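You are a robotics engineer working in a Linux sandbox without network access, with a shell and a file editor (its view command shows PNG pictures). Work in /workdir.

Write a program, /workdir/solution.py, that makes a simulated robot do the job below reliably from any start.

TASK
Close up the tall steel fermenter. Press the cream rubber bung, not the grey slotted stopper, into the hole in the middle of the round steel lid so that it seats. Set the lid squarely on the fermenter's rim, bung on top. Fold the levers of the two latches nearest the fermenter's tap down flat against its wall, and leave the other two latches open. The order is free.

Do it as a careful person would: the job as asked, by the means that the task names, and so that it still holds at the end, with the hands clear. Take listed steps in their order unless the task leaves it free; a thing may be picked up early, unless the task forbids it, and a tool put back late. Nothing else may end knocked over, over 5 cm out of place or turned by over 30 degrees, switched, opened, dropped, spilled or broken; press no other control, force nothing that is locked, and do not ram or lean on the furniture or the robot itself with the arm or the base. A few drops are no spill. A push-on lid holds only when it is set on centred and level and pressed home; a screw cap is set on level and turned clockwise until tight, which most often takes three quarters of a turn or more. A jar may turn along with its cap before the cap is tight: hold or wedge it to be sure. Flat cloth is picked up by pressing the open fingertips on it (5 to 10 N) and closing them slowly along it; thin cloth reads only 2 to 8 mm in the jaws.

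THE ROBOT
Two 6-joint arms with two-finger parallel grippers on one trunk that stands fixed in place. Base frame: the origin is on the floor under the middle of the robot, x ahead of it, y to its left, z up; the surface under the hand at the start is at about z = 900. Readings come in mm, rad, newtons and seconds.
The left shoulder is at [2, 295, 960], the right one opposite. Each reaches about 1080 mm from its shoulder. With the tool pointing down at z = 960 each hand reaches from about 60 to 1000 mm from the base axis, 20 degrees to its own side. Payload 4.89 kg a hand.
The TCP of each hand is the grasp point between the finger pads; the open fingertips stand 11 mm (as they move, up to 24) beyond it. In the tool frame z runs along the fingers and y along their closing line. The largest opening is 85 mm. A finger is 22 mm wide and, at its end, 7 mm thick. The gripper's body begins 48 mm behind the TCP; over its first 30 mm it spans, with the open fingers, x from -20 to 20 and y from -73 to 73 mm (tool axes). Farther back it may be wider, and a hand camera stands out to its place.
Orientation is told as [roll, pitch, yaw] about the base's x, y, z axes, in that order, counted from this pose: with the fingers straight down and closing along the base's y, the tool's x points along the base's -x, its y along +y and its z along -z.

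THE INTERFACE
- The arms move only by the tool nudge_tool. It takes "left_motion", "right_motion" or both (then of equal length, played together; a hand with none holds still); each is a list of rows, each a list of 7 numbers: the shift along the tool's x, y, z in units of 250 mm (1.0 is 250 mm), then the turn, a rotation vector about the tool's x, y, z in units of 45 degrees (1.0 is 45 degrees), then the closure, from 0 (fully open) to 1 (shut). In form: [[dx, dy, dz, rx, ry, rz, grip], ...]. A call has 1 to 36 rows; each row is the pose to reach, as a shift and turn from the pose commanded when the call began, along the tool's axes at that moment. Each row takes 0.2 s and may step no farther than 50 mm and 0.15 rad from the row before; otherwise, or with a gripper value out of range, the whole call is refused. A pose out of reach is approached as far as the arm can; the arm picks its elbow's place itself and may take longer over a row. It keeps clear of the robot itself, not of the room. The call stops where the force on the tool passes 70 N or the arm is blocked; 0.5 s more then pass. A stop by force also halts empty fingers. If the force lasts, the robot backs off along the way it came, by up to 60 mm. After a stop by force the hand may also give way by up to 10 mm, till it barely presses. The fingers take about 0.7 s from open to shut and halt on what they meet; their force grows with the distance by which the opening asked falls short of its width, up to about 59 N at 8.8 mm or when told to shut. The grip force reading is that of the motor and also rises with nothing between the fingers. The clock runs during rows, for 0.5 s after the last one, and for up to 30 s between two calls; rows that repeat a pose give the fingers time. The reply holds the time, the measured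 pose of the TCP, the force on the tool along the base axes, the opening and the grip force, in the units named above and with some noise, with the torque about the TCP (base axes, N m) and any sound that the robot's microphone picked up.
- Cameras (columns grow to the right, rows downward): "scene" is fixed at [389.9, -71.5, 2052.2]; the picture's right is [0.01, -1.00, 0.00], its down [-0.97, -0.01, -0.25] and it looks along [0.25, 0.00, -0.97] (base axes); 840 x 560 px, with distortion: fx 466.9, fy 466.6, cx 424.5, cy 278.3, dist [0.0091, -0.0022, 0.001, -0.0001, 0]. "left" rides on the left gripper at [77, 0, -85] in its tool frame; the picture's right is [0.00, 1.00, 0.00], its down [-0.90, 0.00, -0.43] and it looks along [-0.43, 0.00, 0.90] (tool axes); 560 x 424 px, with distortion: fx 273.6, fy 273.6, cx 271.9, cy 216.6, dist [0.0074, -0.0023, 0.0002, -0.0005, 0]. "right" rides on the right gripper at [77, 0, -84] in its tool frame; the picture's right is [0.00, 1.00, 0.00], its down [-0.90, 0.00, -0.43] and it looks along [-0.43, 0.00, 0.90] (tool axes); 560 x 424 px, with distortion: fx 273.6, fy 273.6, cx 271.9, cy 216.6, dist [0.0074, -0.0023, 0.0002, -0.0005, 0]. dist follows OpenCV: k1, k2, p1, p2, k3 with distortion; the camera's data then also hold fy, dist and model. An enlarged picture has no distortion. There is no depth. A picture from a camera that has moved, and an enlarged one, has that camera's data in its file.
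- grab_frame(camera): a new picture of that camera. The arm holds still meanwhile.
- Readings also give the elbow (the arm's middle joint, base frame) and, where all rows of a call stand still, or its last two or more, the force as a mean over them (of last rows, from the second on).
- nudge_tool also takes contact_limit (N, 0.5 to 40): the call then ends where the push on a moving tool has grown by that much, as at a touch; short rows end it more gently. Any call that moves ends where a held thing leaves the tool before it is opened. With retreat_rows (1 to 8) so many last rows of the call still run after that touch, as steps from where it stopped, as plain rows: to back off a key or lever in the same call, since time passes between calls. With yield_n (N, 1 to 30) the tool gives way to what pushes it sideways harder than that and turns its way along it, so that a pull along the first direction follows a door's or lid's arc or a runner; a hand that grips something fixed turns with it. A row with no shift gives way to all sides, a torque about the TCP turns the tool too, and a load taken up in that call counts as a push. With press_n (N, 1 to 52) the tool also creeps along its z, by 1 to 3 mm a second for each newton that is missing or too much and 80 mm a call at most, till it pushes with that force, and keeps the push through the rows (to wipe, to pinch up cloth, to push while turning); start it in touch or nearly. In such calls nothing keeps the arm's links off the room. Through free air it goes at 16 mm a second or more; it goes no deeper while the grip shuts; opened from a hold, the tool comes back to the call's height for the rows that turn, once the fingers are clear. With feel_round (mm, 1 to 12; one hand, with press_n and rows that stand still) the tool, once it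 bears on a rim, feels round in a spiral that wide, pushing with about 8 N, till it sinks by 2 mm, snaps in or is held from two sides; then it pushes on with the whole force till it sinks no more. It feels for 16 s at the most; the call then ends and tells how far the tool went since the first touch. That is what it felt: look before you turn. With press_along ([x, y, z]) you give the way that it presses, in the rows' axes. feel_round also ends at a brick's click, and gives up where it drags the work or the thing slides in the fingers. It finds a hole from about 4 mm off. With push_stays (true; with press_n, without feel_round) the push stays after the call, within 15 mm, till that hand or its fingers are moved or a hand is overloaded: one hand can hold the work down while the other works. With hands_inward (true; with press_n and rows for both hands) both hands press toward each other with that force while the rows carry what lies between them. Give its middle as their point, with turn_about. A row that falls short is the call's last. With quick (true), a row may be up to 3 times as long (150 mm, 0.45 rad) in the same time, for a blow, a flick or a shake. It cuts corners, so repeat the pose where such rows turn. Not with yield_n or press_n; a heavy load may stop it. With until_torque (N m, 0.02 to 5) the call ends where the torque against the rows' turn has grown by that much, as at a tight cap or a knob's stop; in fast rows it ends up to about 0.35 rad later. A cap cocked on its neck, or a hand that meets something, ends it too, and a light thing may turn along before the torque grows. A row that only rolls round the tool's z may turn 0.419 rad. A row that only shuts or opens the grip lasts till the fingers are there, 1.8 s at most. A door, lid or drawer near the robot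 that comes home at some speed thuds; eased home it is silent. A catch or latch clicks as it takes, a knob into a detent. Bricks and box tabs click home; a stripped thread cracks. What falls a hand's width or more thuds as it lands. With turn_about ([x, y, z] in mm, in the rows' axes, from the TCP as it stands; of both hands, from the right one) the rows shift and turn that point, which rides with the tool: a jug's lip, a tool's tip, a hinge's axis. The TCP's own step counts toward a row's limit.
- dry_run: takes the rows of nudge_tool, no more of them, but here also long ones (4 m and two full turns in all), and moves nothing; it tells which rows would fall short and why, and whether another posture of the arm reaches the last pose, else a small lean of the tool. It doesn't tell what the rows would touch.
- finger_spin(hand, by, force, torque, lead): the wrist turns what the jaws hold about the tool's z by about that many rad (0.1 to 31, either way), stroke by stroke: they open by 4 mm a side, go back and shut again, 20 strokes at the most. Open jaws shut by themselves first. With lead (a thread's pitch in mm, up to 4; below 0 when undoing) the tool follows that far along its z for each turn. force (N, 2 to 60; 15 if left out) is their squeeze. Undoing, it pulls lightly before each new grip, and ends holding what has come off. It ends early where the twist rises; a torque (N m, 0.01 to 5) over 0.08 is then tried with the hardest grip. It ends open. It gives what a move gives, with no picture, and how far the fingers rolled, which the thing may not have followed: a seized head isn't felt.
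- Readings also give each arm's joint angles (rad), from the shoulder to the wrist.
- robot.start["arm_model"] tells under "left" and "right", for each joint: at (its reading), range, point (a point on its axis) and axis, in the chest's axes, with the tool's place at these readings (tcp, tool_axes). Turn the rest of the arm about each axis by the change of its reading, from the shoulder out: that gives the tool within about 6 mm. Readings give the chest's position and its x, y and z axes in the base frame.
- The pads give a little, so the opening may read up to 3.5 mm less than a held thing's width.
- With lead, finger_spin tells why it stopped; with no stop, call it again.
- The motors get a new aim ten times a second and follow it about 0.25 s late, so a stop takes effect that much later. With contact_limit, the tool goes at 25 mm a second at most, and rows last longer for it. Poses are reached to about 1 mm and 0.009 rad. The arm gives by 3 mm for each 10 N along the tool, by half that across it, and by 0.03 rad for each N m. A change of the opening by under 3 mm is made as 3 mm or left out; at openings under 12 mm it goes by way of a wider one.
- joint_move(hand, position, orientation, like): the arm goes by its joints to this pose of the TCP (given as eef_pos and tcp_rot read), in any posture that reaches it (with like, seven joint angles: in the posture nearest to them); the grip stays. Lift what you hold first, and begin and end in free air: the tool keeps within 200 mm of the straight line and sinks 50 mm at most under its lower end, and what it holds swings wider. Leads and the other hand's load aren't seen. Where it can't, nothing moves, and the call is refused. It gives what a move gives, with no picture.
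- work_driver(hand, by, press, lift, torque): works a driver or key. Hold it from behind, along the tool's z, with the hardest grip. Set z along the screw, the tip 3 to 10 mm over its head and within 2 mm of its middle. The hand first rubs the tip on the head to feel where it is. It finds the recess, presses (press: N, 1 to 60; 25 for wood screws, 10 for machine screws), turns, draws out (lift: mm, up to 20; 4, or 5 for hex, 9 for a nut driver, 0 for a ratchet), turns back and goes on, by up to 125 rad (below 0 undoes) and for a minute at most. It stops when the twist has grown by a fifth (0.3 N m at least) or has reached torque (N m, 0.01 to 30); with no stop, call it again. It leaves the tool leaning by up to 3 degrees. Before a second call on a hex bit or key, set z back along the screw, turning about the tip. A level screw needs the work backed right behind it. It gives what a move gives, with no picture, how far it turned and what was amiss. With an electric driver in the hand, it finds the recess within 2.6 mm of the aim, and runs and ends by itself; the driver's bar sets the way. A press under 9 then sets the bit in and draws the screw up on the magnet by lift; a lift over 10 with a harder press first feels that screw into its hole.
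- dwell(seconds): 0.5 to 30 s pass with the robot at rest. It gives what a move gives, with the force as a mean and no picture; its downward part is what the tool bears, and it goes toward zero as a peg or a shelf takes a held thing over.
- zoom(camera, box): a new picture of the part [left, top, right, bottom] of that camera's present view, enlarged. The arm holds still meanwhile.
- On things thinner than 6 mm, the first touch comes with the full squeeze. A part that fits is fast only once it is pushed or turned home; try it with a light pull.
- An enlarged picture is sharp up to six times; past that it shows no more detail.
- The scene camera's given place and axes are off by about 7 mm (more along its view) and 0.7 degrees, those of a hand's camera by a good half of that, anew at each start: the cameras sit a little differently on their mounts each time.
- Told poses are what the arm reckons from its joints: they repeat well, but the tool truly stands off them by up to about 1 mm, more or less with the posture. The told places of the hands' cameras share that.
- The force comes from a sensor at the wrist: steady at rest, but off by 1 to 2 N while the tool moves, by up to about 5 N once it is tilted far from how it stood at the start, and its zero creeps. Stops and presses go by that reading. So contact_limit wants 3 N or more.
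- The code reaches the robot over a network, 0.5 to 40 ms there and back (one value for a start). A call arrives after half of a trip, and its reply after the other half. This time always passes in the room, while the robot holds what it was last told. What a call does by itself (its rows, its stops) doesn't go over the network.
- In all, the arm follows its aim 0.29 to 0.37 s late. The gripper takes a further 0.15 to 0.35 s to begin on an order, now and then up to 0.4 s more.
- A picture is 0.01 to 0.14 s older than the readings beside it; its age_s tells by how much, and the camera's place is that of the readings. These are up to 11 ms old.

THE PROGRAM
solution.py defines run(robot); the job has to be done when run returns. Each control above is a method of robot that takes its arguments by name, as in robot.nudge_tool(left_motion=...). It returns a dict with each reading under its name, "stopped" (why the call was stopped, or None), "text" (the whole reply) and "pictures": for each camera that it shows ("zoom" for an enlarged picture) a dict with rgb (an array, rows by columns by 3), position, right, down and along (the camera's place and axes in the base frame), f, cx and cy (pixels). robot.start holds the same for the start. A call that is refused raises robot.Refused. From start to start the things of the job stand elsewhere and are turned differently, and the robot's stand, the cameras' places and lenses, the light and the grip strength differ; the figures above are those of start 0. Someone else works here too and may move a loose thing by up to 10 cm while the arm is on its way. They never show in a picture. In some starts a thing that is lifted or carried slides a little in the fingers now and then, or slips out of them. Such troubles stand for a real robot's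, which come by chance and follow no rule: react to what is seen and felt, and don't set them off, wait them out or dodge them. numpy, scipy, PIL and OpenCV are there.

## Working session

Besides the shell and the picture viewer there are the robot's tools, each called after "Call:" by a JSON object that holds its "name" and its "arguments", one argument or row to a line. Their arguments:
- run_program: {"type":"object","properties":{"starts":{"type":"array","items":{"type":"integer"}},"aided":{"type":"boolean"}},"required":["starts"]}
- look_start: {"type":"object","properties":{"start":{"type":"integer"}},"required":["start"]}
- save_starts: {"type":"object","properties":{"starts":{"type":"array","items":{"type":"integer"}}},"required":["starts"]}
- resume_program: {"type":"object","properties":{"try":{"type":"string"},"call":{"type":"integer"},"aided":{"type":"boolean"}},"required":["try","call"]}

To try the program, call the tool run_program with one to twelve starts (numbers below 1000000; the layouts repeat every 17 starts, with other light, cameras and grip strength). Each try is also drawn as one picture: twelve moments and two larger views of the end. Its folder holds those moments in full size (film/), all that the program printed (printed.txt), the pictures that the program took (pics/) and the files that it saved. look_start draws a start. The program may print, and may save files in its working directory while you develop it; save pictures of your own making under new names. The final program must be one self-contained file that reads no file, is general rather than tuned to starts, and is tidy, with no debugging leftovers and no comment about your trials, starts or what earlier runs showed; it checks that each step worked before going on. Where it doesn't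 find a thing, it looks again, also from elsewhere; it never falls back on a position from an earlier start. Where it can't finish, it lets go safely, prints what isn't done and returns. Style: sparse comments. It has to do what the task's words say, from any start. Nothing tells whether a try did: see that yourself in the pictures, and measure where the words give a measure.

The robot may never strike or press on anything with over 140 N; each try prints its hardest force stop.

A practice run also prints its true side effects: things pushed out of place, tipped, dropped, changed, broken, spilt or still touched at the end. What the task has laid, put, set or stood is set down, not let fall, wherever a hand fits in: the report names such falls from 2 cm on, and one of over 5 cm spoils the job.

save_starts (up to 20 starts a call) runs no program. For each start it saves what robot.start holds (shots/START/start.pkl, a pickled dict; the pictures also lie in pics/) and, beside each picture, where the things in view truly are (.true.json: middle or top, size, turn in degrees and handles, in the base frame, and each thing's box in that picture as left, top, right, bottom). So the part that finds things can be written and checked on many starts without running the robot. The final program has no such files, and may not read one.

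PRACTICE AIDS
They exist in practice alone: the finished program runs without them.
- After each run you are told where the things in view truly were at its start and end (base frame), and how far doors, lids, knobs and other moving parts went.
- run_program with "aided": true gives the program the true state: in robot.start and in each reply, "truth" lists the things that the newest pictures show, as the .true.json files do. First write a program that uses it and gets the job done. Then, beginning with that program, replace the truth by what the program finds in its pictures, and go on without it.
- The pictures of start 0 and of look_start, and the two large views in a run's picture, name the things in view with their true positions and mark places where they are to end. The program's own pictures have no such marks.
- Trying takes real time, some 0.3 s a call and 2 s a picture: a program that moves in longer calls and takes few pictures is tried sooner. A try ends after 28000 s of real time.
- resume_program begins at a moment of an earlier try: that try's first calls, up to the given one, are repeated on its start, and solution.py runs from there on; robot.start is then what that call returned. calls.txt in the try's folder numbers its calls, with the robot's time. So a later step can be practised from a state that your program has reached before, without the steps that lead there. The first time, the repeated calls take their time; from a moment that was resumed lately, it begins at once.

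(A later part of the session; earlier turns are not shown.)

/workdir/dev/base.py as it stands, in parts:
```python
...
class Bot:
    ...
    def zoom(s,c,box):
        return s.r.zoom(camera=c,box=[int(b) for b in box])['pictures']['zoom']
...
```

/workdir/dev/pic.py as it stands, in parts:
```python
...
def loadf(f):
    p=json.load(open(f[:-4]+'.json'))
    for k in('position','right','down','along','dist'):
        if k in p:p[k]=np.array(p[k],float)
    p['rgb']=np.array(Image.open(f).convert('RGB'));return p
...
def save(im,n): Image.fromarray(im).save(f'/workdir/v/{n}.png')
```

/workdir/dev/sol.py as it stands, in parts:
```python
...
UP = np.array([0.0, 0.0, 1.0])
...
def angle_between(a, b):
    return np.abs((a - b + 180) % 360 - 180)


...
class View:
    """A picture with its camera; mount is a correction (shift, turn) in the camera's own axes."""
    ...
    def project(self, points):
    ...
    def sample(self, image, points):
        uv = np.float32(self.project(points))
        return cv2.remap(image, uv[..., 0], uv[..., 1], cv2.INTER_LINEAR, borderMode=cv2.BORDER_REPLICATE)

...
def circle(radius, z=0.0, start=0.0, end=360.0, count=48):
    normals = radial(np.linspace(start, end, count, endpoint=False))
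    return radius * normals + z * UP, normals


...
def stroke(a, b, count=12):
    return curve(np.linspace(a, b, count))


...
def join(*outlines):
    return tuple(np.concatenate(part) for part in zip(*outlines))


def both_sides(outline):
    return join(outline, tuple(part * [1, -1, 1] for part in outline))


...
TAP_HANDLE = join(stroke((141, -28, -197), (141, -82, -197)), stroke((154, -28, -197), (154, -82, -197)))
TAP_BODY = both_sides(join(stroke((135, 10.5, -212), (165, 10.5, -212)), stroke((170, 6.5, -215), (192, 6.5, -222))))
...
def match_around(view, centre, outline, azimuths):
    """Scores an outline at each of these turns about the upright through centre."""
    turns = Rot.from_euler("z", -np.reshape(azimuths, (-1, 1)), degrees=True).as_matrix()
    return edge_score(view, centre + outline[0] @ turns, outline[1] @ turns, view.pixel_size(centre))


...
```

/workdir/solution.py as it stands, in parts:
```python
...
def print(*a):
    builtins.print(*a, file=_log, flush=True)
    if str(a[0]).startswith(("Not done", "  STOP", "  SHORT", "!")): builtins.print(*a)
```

```bash
cd /workdir/runs; for r in 016_start22 016_start27 013_start3 013_start5 013_start10 012_start5 012_start10 012_start2 012_start7; do echo == $r; grep -E 'gripped|lifted|carried|above|inserted|STOP|held' $r/log.txt | grep -v lid | cut -c1-190; done
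```

```text
== 016_start22
  bung gripped t=34.7 left [551.  229.2 938.2] [ 0.1  0.2 -0.1] F [-0.8  0.3  0.3] T [-11. -10.   1.] w 34.5 g 9.2
  bung lifted t=36.4 left [550.5 229.5 976.3] [0.2 0.2 0. ] F [-0.5  0.3 -0.8] T [-6. -8. -2.] w 34.5 g 9.1
  held [-0.  -0.3 12. ]
  bung carried t=39.4 left [551.2  36.4 977. ] [-0.2  0.1  0. ] F [-0.5  0.4  0. ] T [-6. -7. -1.] w 34.5 g 8.6
  above hole t=43.7 left [505.3  37.2 974.3] [-0.2  0.   0. ] F [-0.1  0.3 -0.2] T [-5. -5.  0.] w 35.7 g 18.5
  held [ 0.4 -0.3 12. ]
  inserted [505.6  36.7 956.4] t=46.2 left [505.5  36.7 957.3] [ 0.4 -0.3  0. ] F [-0.4  0.5  1.1] T [-8. -5.  3.] w 35.7 g 17.9
== 016_start27
  bung gripped t=34.6 left [499.9 229.  938.1] [-0.1  0.   0.1] F [0.  0.2 0.9] T [ 3. -1.  1.] w 34.3 g 10.4
  bung lifted t=36.3 left [499.8 228.8 976.9] [-0.1  0.   0.1] F [-0.3  0.  -0.4] T [-2. -3. -2.] w 34.3 g 10.9
  held [-0.2 -0.8 12. ]
  bung carried t=40.4 left [509.1 -52.6 975.5] [0.1 0.  0.1] F [-0.2  0.7  0.1] T [-9. -1. -1.] w 34.3 g 10.7
  above hole t=44.3 left [464.4 -50.2 973.5] [ 0.  -0.1  0. ] F [0.5 0.  0.3] T [-2.  7.  0.] w 35.6 g 22.1
  held [ 0.2 -1.2 12. ]
  inserted [464.8 -50.4 956.6] t=47.0 left [465.  -50.7 957.3] [ 0.  -0.1  0. ] F [-0.4 -0.1  1.1] T [ 3. -5.  1.] w 35.6 g 22.0
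== 013_start3
  bung gripped t=37.4 left [501.4 178.9 935.2] [0.1 0.1 0. ] F [0.  0.  0.3] T [-1. -1.  0.] w 34.5 g 7.1
  held [-0.9 -0.6 12. ]
  bung lifted t=39.3 left [501.1 179.7 977.5] [ 0.1 -0.1  0. ] F [-0.1 -0.6 -0.1] T [ 8. -1. -1.] w 34.5 g 7.7
  held [-1.2 -0.7 12. ]
  held [-0.7 -0.5 12. ]
  bung carried t=44.0 left [ 509.4 -148.8  979. ] [-0.2 -0.3  0. ] F [-0.2  0.2  0. ] T [-3. -2. -1.] w 34.5 g 7.2
  above hole t=47.8 left [ 464.5 -149.   971.2] [-0.1 -0.2 -0.3] F [0.1 0.  0.2] T [0. 2. 0.] w 35.7 g 11.8
  inserted [ 464.6 -148.   953.5] t=49.3 left [ 464.1 -147.9  965.2] [-0.1 -0.2 -0.3] F [-0.1  0.   0.8] T [ 1. -5. -1.] w 35.7 g 11.8
  held [-0.4 -0.8 12. ]
  bung carried t=52.3 left [ 510.5 -148.5  978. ] [0.2 0.4 0.2] F [-0.7 -0.3 -0.1] T [ 4. -8. -1.] w 35.7 g 11.8
  above hole t=56.0 left [ 464.7 -148.   970.3] [-0.1 -0.2  0.2] F [ 0.2 -0.1  0.4] T [1. 4. 1.] w 35.7 g 11.8
  inserted [ 464.8 -147.9  953.4] t=57.6 left [ 464.6 -147.7  964.9] [-0.1 -0.2  0.2] F [-0.2 -0.3  0.3] T [ 3. -4.  0.] w 35.7 g 11.6
  held [-0.4 -0.7 12. ]
  bung carried t=60.6 left [ 510.3 -148.4  977.8] [-0.1 -0.2  0.1] F [-0.7 -0.1 -0.1] T [  0. -10.  -1.] w 35.7 g 12.4
  above hole t=64.3 left [ 464.6 -147.9  970.5] [ 0.1  0.4 -0.2] F [ 0.1 -0.3  0.2] T [4. 3. 1.] w 35.7 g 12.4
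  inserted [ 464.8 -147.9  953.5] t=65.9 left [ 465.  -148.4  964.5] [ 0.2  0.  -0.2] F [ 0.  -0.4  0.4] T [ -1. -11.   0.] w 35.7 g 12.1
  held [-0.  -0.1 12. ]
  bung carried t=68.9 left [ 510.7 -148.6  977.9] [-0.3 -0.1  0.3] F [-0.5 -0.2  0.1] T [ 1. -6.  0.] w 35.7 g 12.1
  above hole t=72.6 left [ 465.8 -148.   970.3] [-0.3 -0.1  0.3] F [0.1 0.1 0.1] T [-2.  3.  1.] w 35.7 g 11.4
  inserted [ 465.1 -148.3  953.5] t=74.3 left [ 465.  -148.2  964.6] [-0.3 -0.2  0.3] F [ 0.3 -0.2  0.7] T [ 3. -6.  0.] w 35.7 g 11.5
== 013_start5
  bung gripped t=34.8 left [549.5 228.9 935.1] [ 0.1 -0.1  0.2] F [0.6 0.3 0.5] T [-5.  9.  2.] w 34.6 g 7.1
  held [-2.1 -0.8 12. ]
  bung lifted t=36.6 left [550.3 229.3 978.6] [-0.2  0.3 -0.2] F [ 0.7  0.  -0.9] T [ 0. 11. -1.] w 34.6 g 6.8
  held [-2.3 -0.8 12. ]
  STOP 40.0 stopped in row 12 (left hand): the held thing left the tool; the commanded pose is now the measured one
  held None
  bung carried t=40.0 left [549.8  36.1 977.8] [ 0.3 -0.1 -0.2] F [ 0.5  0.5 -0.3] T [-7.  8.  0.] w 32.3 g 0.0
== 013_start10
  bung gripped t=34.8 left [498.3 230.4 934.9] [-0.2  0.1  0. ] F [-0.3 -0.4  1.3] T [ 4. -6.  0.] w 34.7 g 6.6
  held [-1.2  0.1 12. ]
  bung lifted t=37.2 left [497.5 229.8 977.7] [0.5 0.2 0. ] F [-0.3 -0.2 -0.3] T [ 3. -5.  0.] w 34.3 g 8.6
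  held [-1.3  0.3 12. ]
  held [-1.6  0.5 12. ]
  bung carried t=41.2 left [508.7 -49.5 979. ] [ 0.  -0.1  0. ] F [ 0.  -0.1  0.1] T [1. 1. 0.] w 34.3 g 8.4
  above hole t=44.7 left [461.6 -49.9 971.7] [ 0.  -0.1  0. ] F [ 0.1 -0.3  0. ] T [4. 2. 1.] w 35.5 g 13.8
  inserted [461.3 -49.9 953.6] t=47.3 left [461.3 -50.  954.1] [-0.3  0.2  0. ] F [ 0.4 -0.9  1.3] T [15.  4.  0.] w 35.5 g 13.0
== 012_start5
  bung gripped t=35.8 left [550.4 229.1 936. ] [-0.1  0.3 -0.2] F [-0.1  0.2  3. ] T [-1.  5.  0.] w 32.7 g 47.3
  held [-0.9 -0.7 12. ]
  STOP 37.5 stopped in row 5 (left hand): the held thing left the tool; the commanded pose is now the measured one
  bung lifted t=37.5 left [550.3 229.2 977.8] [ 0.2 -0.3 -0.2] F [ 0.3 -0.1 -0.7] T [ 1.  4. -2.] w 23.1 g 1.0
  held None
  held None
  bung carried t=40.7 left [549.5  36.2 979. ] [ 0.1  0.1 -0.1] F [0.4 0.8 0.1] T [-11.   7.   1.] w 0.0 g 35.8
== 012_start10
  bung gripped t=35.1 left [498.7 230.2 935.6] [0.3 0.  0.1] F [-0.2 -0.6  1.5] T [ 8. -4.  1.] w 32.4 g 56.7
  held [ 0.  -0.1 12. ]
  bung lifted t=36.9 left [498.8 230.1 977.8] [-0.1  0.2  0.1] F [-0.1 -0.1 -0.2] T [ 0. -1. -2.] w 32.4 g 56.7
  held [-0.5  0.7 12. ]
  STOP 40.8 stopped in row 16 (left hand): the held thing left the tool; the commanded pose is now the measured one
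  held None
  bung carried t=40.8 left [506.9 -49.3 978.2] [-0.3 -0.1  0.1] F [-0.4  0.2  0.4] T [-3. -7.  0.] w 0.0 g 30.4
== 012_start2
  bung gripped t=36.1 left [551.5 129.8 935.4] [ 0.2 -0.2  0. ] F [ 0.3 -0.1  2. ] T [4. 0. 2.] w 32.5 g 47.8
  held [-0.4 -0.9 12. ]
  bung lifted t=38.0 left [551.9 129.  978.2] [ 0.2 -0.2  0. ] F [ 0.1 -0.2 -0.9] T [ 4.  2. -1.] w 32.5 g 48.0
  held [-0.7 -0.1 12. ]
  held [-0.3 -0.5 12. ]
  bung carried t=42.1 left [ 552.6 -136.4  979. ] [0.  0.1 0. ] F [-0.1  0.7  0.1] T [-10.  -2.   1.] w 32.5 g 48.0
  above hole t=45.6 left [ 507.1 -136.1  971.4] [0.  0.1 0. ] F [ 0.6  0.  -0.1] T [0. 7. 1.] w 35.7 g 47.3
  inserted [ 507.2 -136.2  953.9] t=48.0 left [ 507.7 -136.4  954.4] [0.  0.1 0. ] F [0.4 0.1 0.8] T [2. 1. 2.] w 35.7 g 47.7
== 012_start7
  bung gripped t=35.6 left [500.6 129.1 935.9] [ 0.4 -0.1 -0.3] F [-0.1 -0.4  1.1] T [ 7. -2.  4.] w 32.4 g 48.8
  held [ 0.1 -0.7 12. ]
  bung lifted t=37.5 left [500.7 128.9 978. ] [-0.1 -0.2  0.2] F [ 0.1 -0.8 -1.1] T [11. -1.  3.] w 32.4 g 48.7
  held [-0.4 -1.2 12. ]
  held [ 0.3 -0.7 12. ]
  bung carried t=41.4 left [ 491.9 -115.5  978.5] [0.  0.3 0.2] F [-0.1  0.4 -0.2] T [-5. -1.  3.] w 32.4 g 48.9
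  above hole t=44.7 left [ 447.9 -114.4  971.3] [ 0.1 -0.4 -0.3] F [-0.2 -0.3 -0.9] T [ 6. -4.  3.] w 35.6 g 48.6
  inserted [ 447.8 -114.4  954. ] t=47.0 left [ 447.9 -114.5  955. ] [0.  0.1 0.2] F [-0.1 -0.3  0.9] T [ 9. -7.  4.] w 35.6 g 48.5
```

```bash
cd /workdir/dev; grep -h RIM ../runs/01[0-6]*/log.txt | cut -c1-150; cat > t12.py <<'E'
from sol import *
import sol,re,glob
from pic import loadf,save
tiles=[]
for d in sorted(glob.glob('/workdir/runs/01[126]*')):
    L=[l for l in open(d+'/log.txt') if 'RIM' in l]
    if not L: continue
    seen=np.array(re.findall(r'\[([^\]]*)\]',L[0])[1].split(),float)
    Z=[f for f in sorted(glob.glob(d+'/pics/*zoom.png')) if loadf(f)['position'][2]>1800 and loadf(f)['f']>0]
    Z=[f for f in Z if np.linalg.norm(View(loadf(f)).project(seen-50*UP)-View(loadf(f)).size/2)<120]
    v=View(loadf(Z[0]));turns=np.arange(0,360,.5)
    A,B=[match_around(v,seen,p,turns) for p in (TAP_HANDLE,TAP_BODY)]
    light=v.light();R=Rot.from_euler('z',-turns[:,None],degrees=True).as_matrix()
    line=lambda x:v.sample(light,seen+np.linspace((x,-32,-197),(x,-80,-197),12)@R)
    D=np.median(np.minimum(line(136),line(160))-line(147.5),1)
    t=A*B;k=t.argmax();o=angle_between(turns,turns[k])>25;k2=np.where(o,t,0).argmax()
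    t2=t*np.tanh(np.maximum(D,0)/.3);j=t2.argmax();j2=np.where(angle_between(turns,turns[j])>25,t2,0).argmax()
    print(d[-11:],turns[k],A[k].round(2),B[k].round(2),D[k].round(2),'| 2nd',turns[k2],t[k2].round(2),D[k2].round(2),'| new',turns[j],t2[j].round(2),turns[j2],t2[j2].round(2))
    im=v.pic['rgb'].copy();Rk=R[k]
    for p in (TAP_HANDLE,TAP_BODY):
        for u in v.project(seen+p[0]@Rk):cv2.circle(im,tuple(int(round(x)) for x in u),1,(255,0,0),-1)
    c=v.project(seen+np.array([160,-30,-200])@Rk).astype(int);tiles.append(cv2.resize(cv2.getRectSubPix(im,(150,150),tuple(map(float,c))),(300,300)))
tiles+=[tiles[0]*0]*(-len(tiles)%5)
save(np.vstack([np.hstack(tiles[i:i+5]) for i in range(0,len(tiles),5)]),'taps')
E
python3 t12.py
```

```text
  RIM [ 824.4  -47.7 1215.3] 0.88 1.015 [ 817.4  -48.9 1227.7] levers 0.58 tap 200.25 0.34 0.19 [236. 146. 326.  56.]
  RIM [ 878.1   51.2 1215. ] 0.85 1.0 [ 878.1   51.2 1215. ] levers 0.46 tap 199.25 0.36 0.17 [235.8 145.8 325.8  55.8]
  RIM [ 884.1  -69.  1214.9] 0.89 0.995 [ 886.6  -68.9 1210.6] levers 0.63 tap 199.5 0.34 0.17 [235. 145. 325.  55.]
  RIM [ 905.2  -10.5 1214.8] 0.84 1.0 [ 905.2  -10.5 1214.8] levers 0.58 tap 198.5 0.22 0.19 [235.8 145.8 325.8  55.8]
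  RIM [ 921.2  -41.7 1215.4] 0.88 1.015 [ 914.4  -44.2 1227.8] levers 0.58 tap 199.0 0.36 0.2 [235. 145. 325.  55.]
  RIM [ 876.7   -5.3 1215.3] 0.85 1.015 [ 870.6   -6.4 1227.9] levers 0.54 tap 199.25 0.45 0.18 [235.8 145.8 325.8  55.8]
  RIM [ 863.5  -64.9 1215.5] 0.86 0.995 [ 866.   -64.7 1211.3] levers 0.6 tap 200.75 0.4 0.18 [236. 146. 326.  56.]
  RIM [ 872.8  -72.  1215.1] 0.87 1.0 [ 872.8  -72.  1215.1] levers 0.62 tap 199.75 0.4 0.14 [235.8 145.8 325.8  55.8]
  RIM [ 872.    56.5 1216.9] 0.9 1.02 [ 865.8   54.4 1233.6] levers 0.63 tap 199.5 0.43 0.19 [235.2 145.2 325.2  55.2]
  RIM [ 921.5   43.  1217.6] 0.84 1.015 [ 913.1   40.9 1229.6] levers 0.58 tap 199.5 0.39 0.22 [235.5 145.5 325.5  55.5]
  RIM [ 878.7   39.3 1217.8] 0.89 1.005 [ 876.4   38.5 1221.9] levers 0.58 tap 199.0 0.39 0.2 [235.5 145.5 325.5  55.5]
  RIM [ 908.9   30.7 1217.3] 0.82 0.995 [ 911.8   31.7 1213.3] levers 0.59 tap 199.25 0.38 0.2 [235.5 145.5 325.5  55.5]
/011_start1 200.0 0.77 0.44 0.19 | 2nd 96.5 0.19 -0.41 | new 200.5 0.2 277.5 0.03
/011_start4 199.5 0.73 0.47 -0.17 | 2nd 274.0 0.16 -0.01 | new 202.5 0.14 230.5 0.07
012_start11 199.5 0.66 0.52 0.43 | 2nd 276.0 0.17 0.01 | new 199.5 0.31 269.0 0.02
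012_start12 200.5 0.48 0.48 0.45 | 2nd 98.5 0.19 -0.15 | new 200.5 0.21 232.0 0.04
/012_start2 199.0 0.73 0.49 0.52 | 2nd 100.0 0.2 -0.43 | new 199.0 0.34 110.5 0.07
/012_start3 199.5 0.85 0.49 -0.08 | 2nd 100.0 0.19 -0.42 | new 200.5 0.33 276.0 0.02
/012_start7 200.5 0.8 0.49 0.16 | 2nd 95.5 0.18 -0.15 | new 199.0 0.26 228.0 0.03Traceback (most recent call last):
  File "/workdir/dev/t12.py", line 11, in <module>
    v=View(loadf(Z[0]));turns=np.arange(0,360,.5)
                 ~^^^
IndexError: list index out of range
```

View /workdir/v/taps.png

```text
The path /workdir/v/taps.png does not exist. Please provide a valid path.
```

```bash
cd /workdir/dev; sed -i 's/^    v=View(loadf(Z\[0\]))/    if not Z: continue\n    v=View(loadf(Z[0]))/' t12.py; python3 t12.py | tail -6
```

```text
/012_start3 199.5 0.85 0.49 -0.08 | 2nd 100.0 0.19 -0.42 | new 200.5 0.33 276.0 0.02
/012_start7 200.5 0.8 0.49 0.16 | 2nd 95.5 0.18 -0.15 | new 199.0 0.26 228.0 0.03
016_start10 199.5 0.85 0.51 0.04 | 2nd 112.0 0.19 -0.38 | new 198.0 0.29 117.5 0.03
016_start22 199.5 0.76 0.51 -0.08 | 2nd 93.0 0.21 -0.59 | new 198.0 0.17 245.5 0.15
016_start27 199.0 0.77 0.51 0.47 | 2nd 100.5 0.2 -0.41 | new 199.0 0.35 110.0 0.07
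/016_start5 199.5 0.74 0.46 -0.15 | 2nd 91.0 0.2 -0.55 | new 255.5 0.13 202.5 0.12
```

View /workdir/v/taps.png

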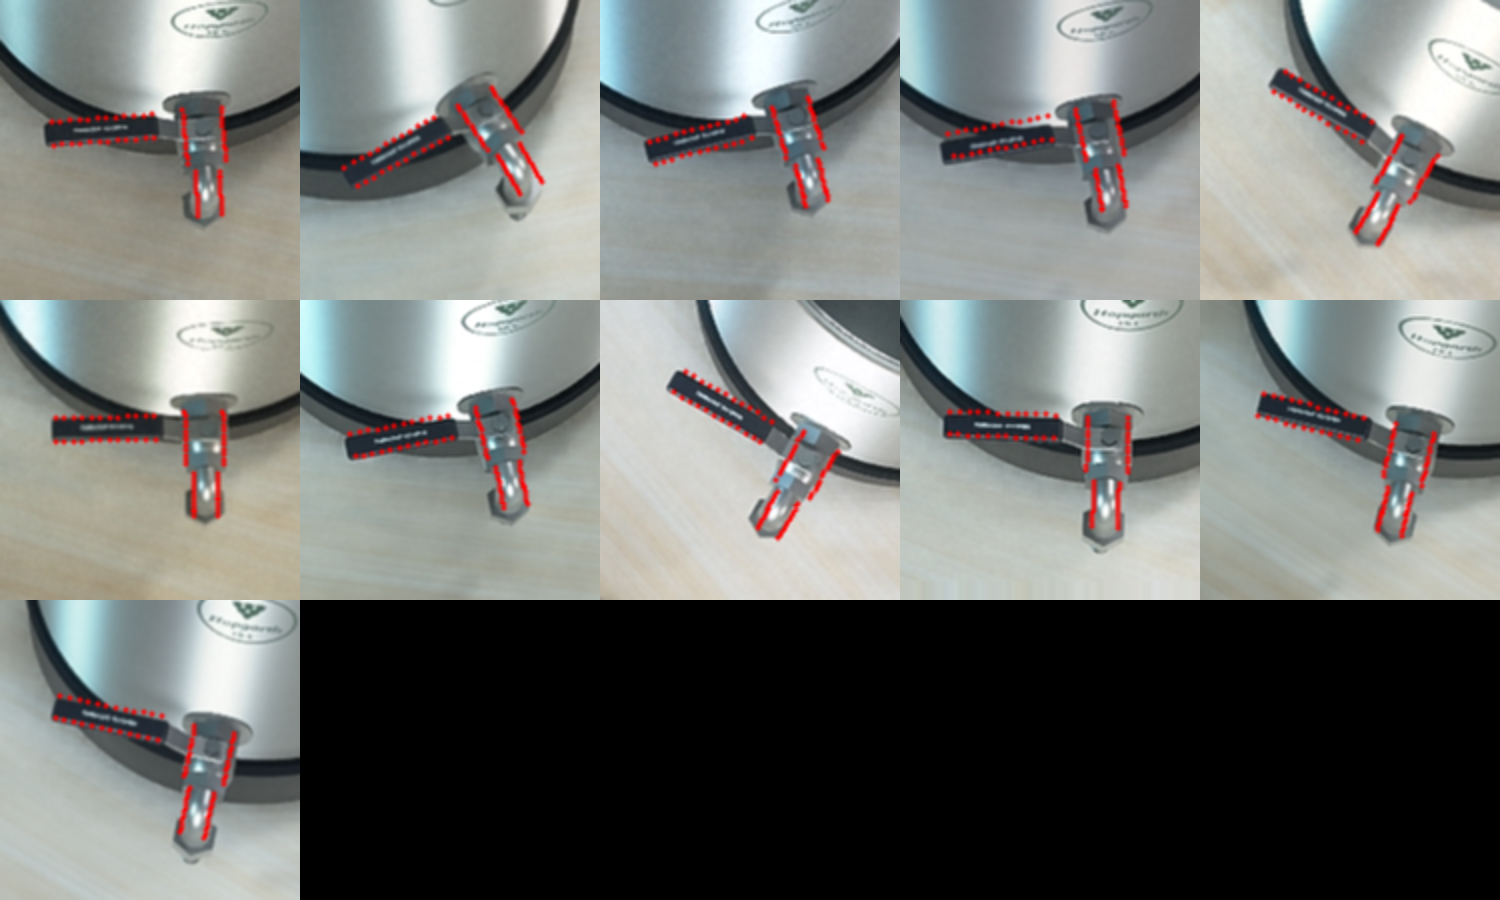

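```bash
cd /workdir/dev; cat > t12.py <<'E'
from sol import *
import sol,re,glob
from pic import loadf,save
for d in sorted(glob.glob('/workdir/runs/01[126]*')):
    L=[l for l in open(d+'/log.txt') if 'RIM' in l]
    if not L: continue
    seen=np.array(re.findall(r'\[([^\]]*)\]',L[0])[1].split(),float)
    Z=[f for f in sorted(glob.glob(d+'/pics/*zoom.png')) if loadf(f)['position'][2]>1800 and loadf(f)['f']>0]
    Z=[f for f in Z if np.linalg.norm(View(loadf(f)).project(seen-50*UP)-View(loadf(f)).size/2)<160]
    if not Z: continue
    v=View(loadf(Z[0]));turns=np.arange(0,360,.5)
    T=[];T2=[]
    for dz in (-8,-4,0,4,8):
        c=seen+dz*UP
        A,B=[match_around(v,c,p,turns) for p in (TAP_HANDLE,TAP_BODY)]
        light=v.light();R=Rot.from_euler('z',-turns[:,None],degrees=True).as_matrix()
        D=np.median(light)-np.median(v.sample(light,c+np.concatenate([np.linspace((x,-32,-197),(x,-80,-197),12) for x in (144,151)])@R),1)
        T.append(A*B);T2.append(A*B*np.clip(D/.5,0,1))
    out=[]
    for t in (np.max(T,0),np.max(T2,0)):
        k=t.argmax();k2=np.where(angle_between(turns,turns[k])>25,t,0).argmax();out+=[turns[k],t[k].round(2),turns[k2],t[k2].round(2),'|']
    # levers before / after
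    last=View(loadf(Z[-1]));lat=np.array(re.findall(r'\[([^\]]*)\]',L[0])[2].split(),float)
    TIP=join(both_sides(stroke((166, 8.3, -24.7), (178, 8.3, -21.5),6)), stroke((179.3, -6, -21), (179.3, 6, -21), 8))
    ch=[]
    for a in lat:
        spot=seen+(np.array([[r,t,-30+(r-146)*.265] for r in np.arange(164,182,2) for t in np.arange(-9,10,3)])@Rot.from_euler('z',-a,degrees=True).as_matrix())[None]
        ch.append(np.abs(v.sample(v.light(1),spot)-last.sample(last.light(1),spot)).mean())
    print(d[-11:],*out,100*match_around(v,seen,TIP,lat),100*match_around(last,seen,TIP,lat),100*np.array(ch))
E
python3 t12.py
```

```text
/011_start1 199.5 0.34 100.0 0.2 | 199.5 0.34 70.5 0.14 | [69.3 81.5 39.3 45.6] [27.6  9.9 32.9 42.7] [27.1 39.1  4.4  2.7]
/011_start4 199.5 0.35 273.0 0.17 | 199.5 0.28 63.0 0.07 | [48.2 51.3 25.8 50.7] [14.9  3.5 27.2 45.6] [47.7 19.4  3.5  2.3]
012_start11 199.5 0.38 277.5 0.18 | 199.5 0.38 64.5 0.15 | [81.5 66.7 55.2 52.2] [25.7 11.6 52.7 50.3] [38.3 27.2  3.4  3. ]
012_start12 200.5 0.43 98.0 0.2 | 200.5 0.43 67.5 0.13 | [88.2 90.8 34.9 31. ] [27.3  9.  37.6 24.3] [37.5 39.9  3.3  2.2]
/012_start2 199.5 0.37 99.0 0.22 | 199.5 0.37 93.0 0.16 | [63.3 78.1 33.9 64.4] [24.4  4.  37.  60.4] [19.6 44.3  4.   4.1]
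/012_start3 199.5 0.42 100.5 0.2 | 199.5 0.42 69.5 0.15 | [66.  61.9 25.  51.2] [20.6  9.  31.7 57.4] [28.  29.1  3.9  3.8]
/012_start7 200.5 0.39 94.0 0.2 | 200.5 0.39 65.5 0.14 | [80.6 89.2 38.  37.2] [26.4 12.5 33.8 40.7] [34.3 37.2  2.5  2.1]
/012_start8 200.5 0.41 71.0 0.17 | 200.5 0.41 63.0 0.09 | [84.7 52.1 56.2 52.1] [ 6.2 11.1 61.  49.7] [51.1 25.7  3.3  3.2]
016_start10 199.0 0.48 111.0 0.22 | 199.0 0.48 104.0 0.15 | [75.4 74.3 52.6 53.7] [26.   4.  47.8 41.3] [30.5 42.3  3.7  8.9]
016_start22 199.0 0.41 91.5 0.28 | 199.0 0.41 73.5 0.14 | [79.4 82.1 44.2 48.6] [28.5  8.3 47.2 51.3] [43.7 53.2  3.   4.1]
016_start27 199.0 0.39 101.5 0.21 | 199.5 0.38 77.0 0.13 | [66.6 88.1 43.8 51. ] [31.4  4.7 48.8 46.9] [25.7 43.3  2.3  4.8]
/016_start5 199.5 0.37 91.5 0.25 | 199.0 0.37 86.0 0.16 | [72.9 81.5 48.2 49.2] [27.4  5.7 49.6 52.1] [39.6 50.5  3.4  2.6]
```

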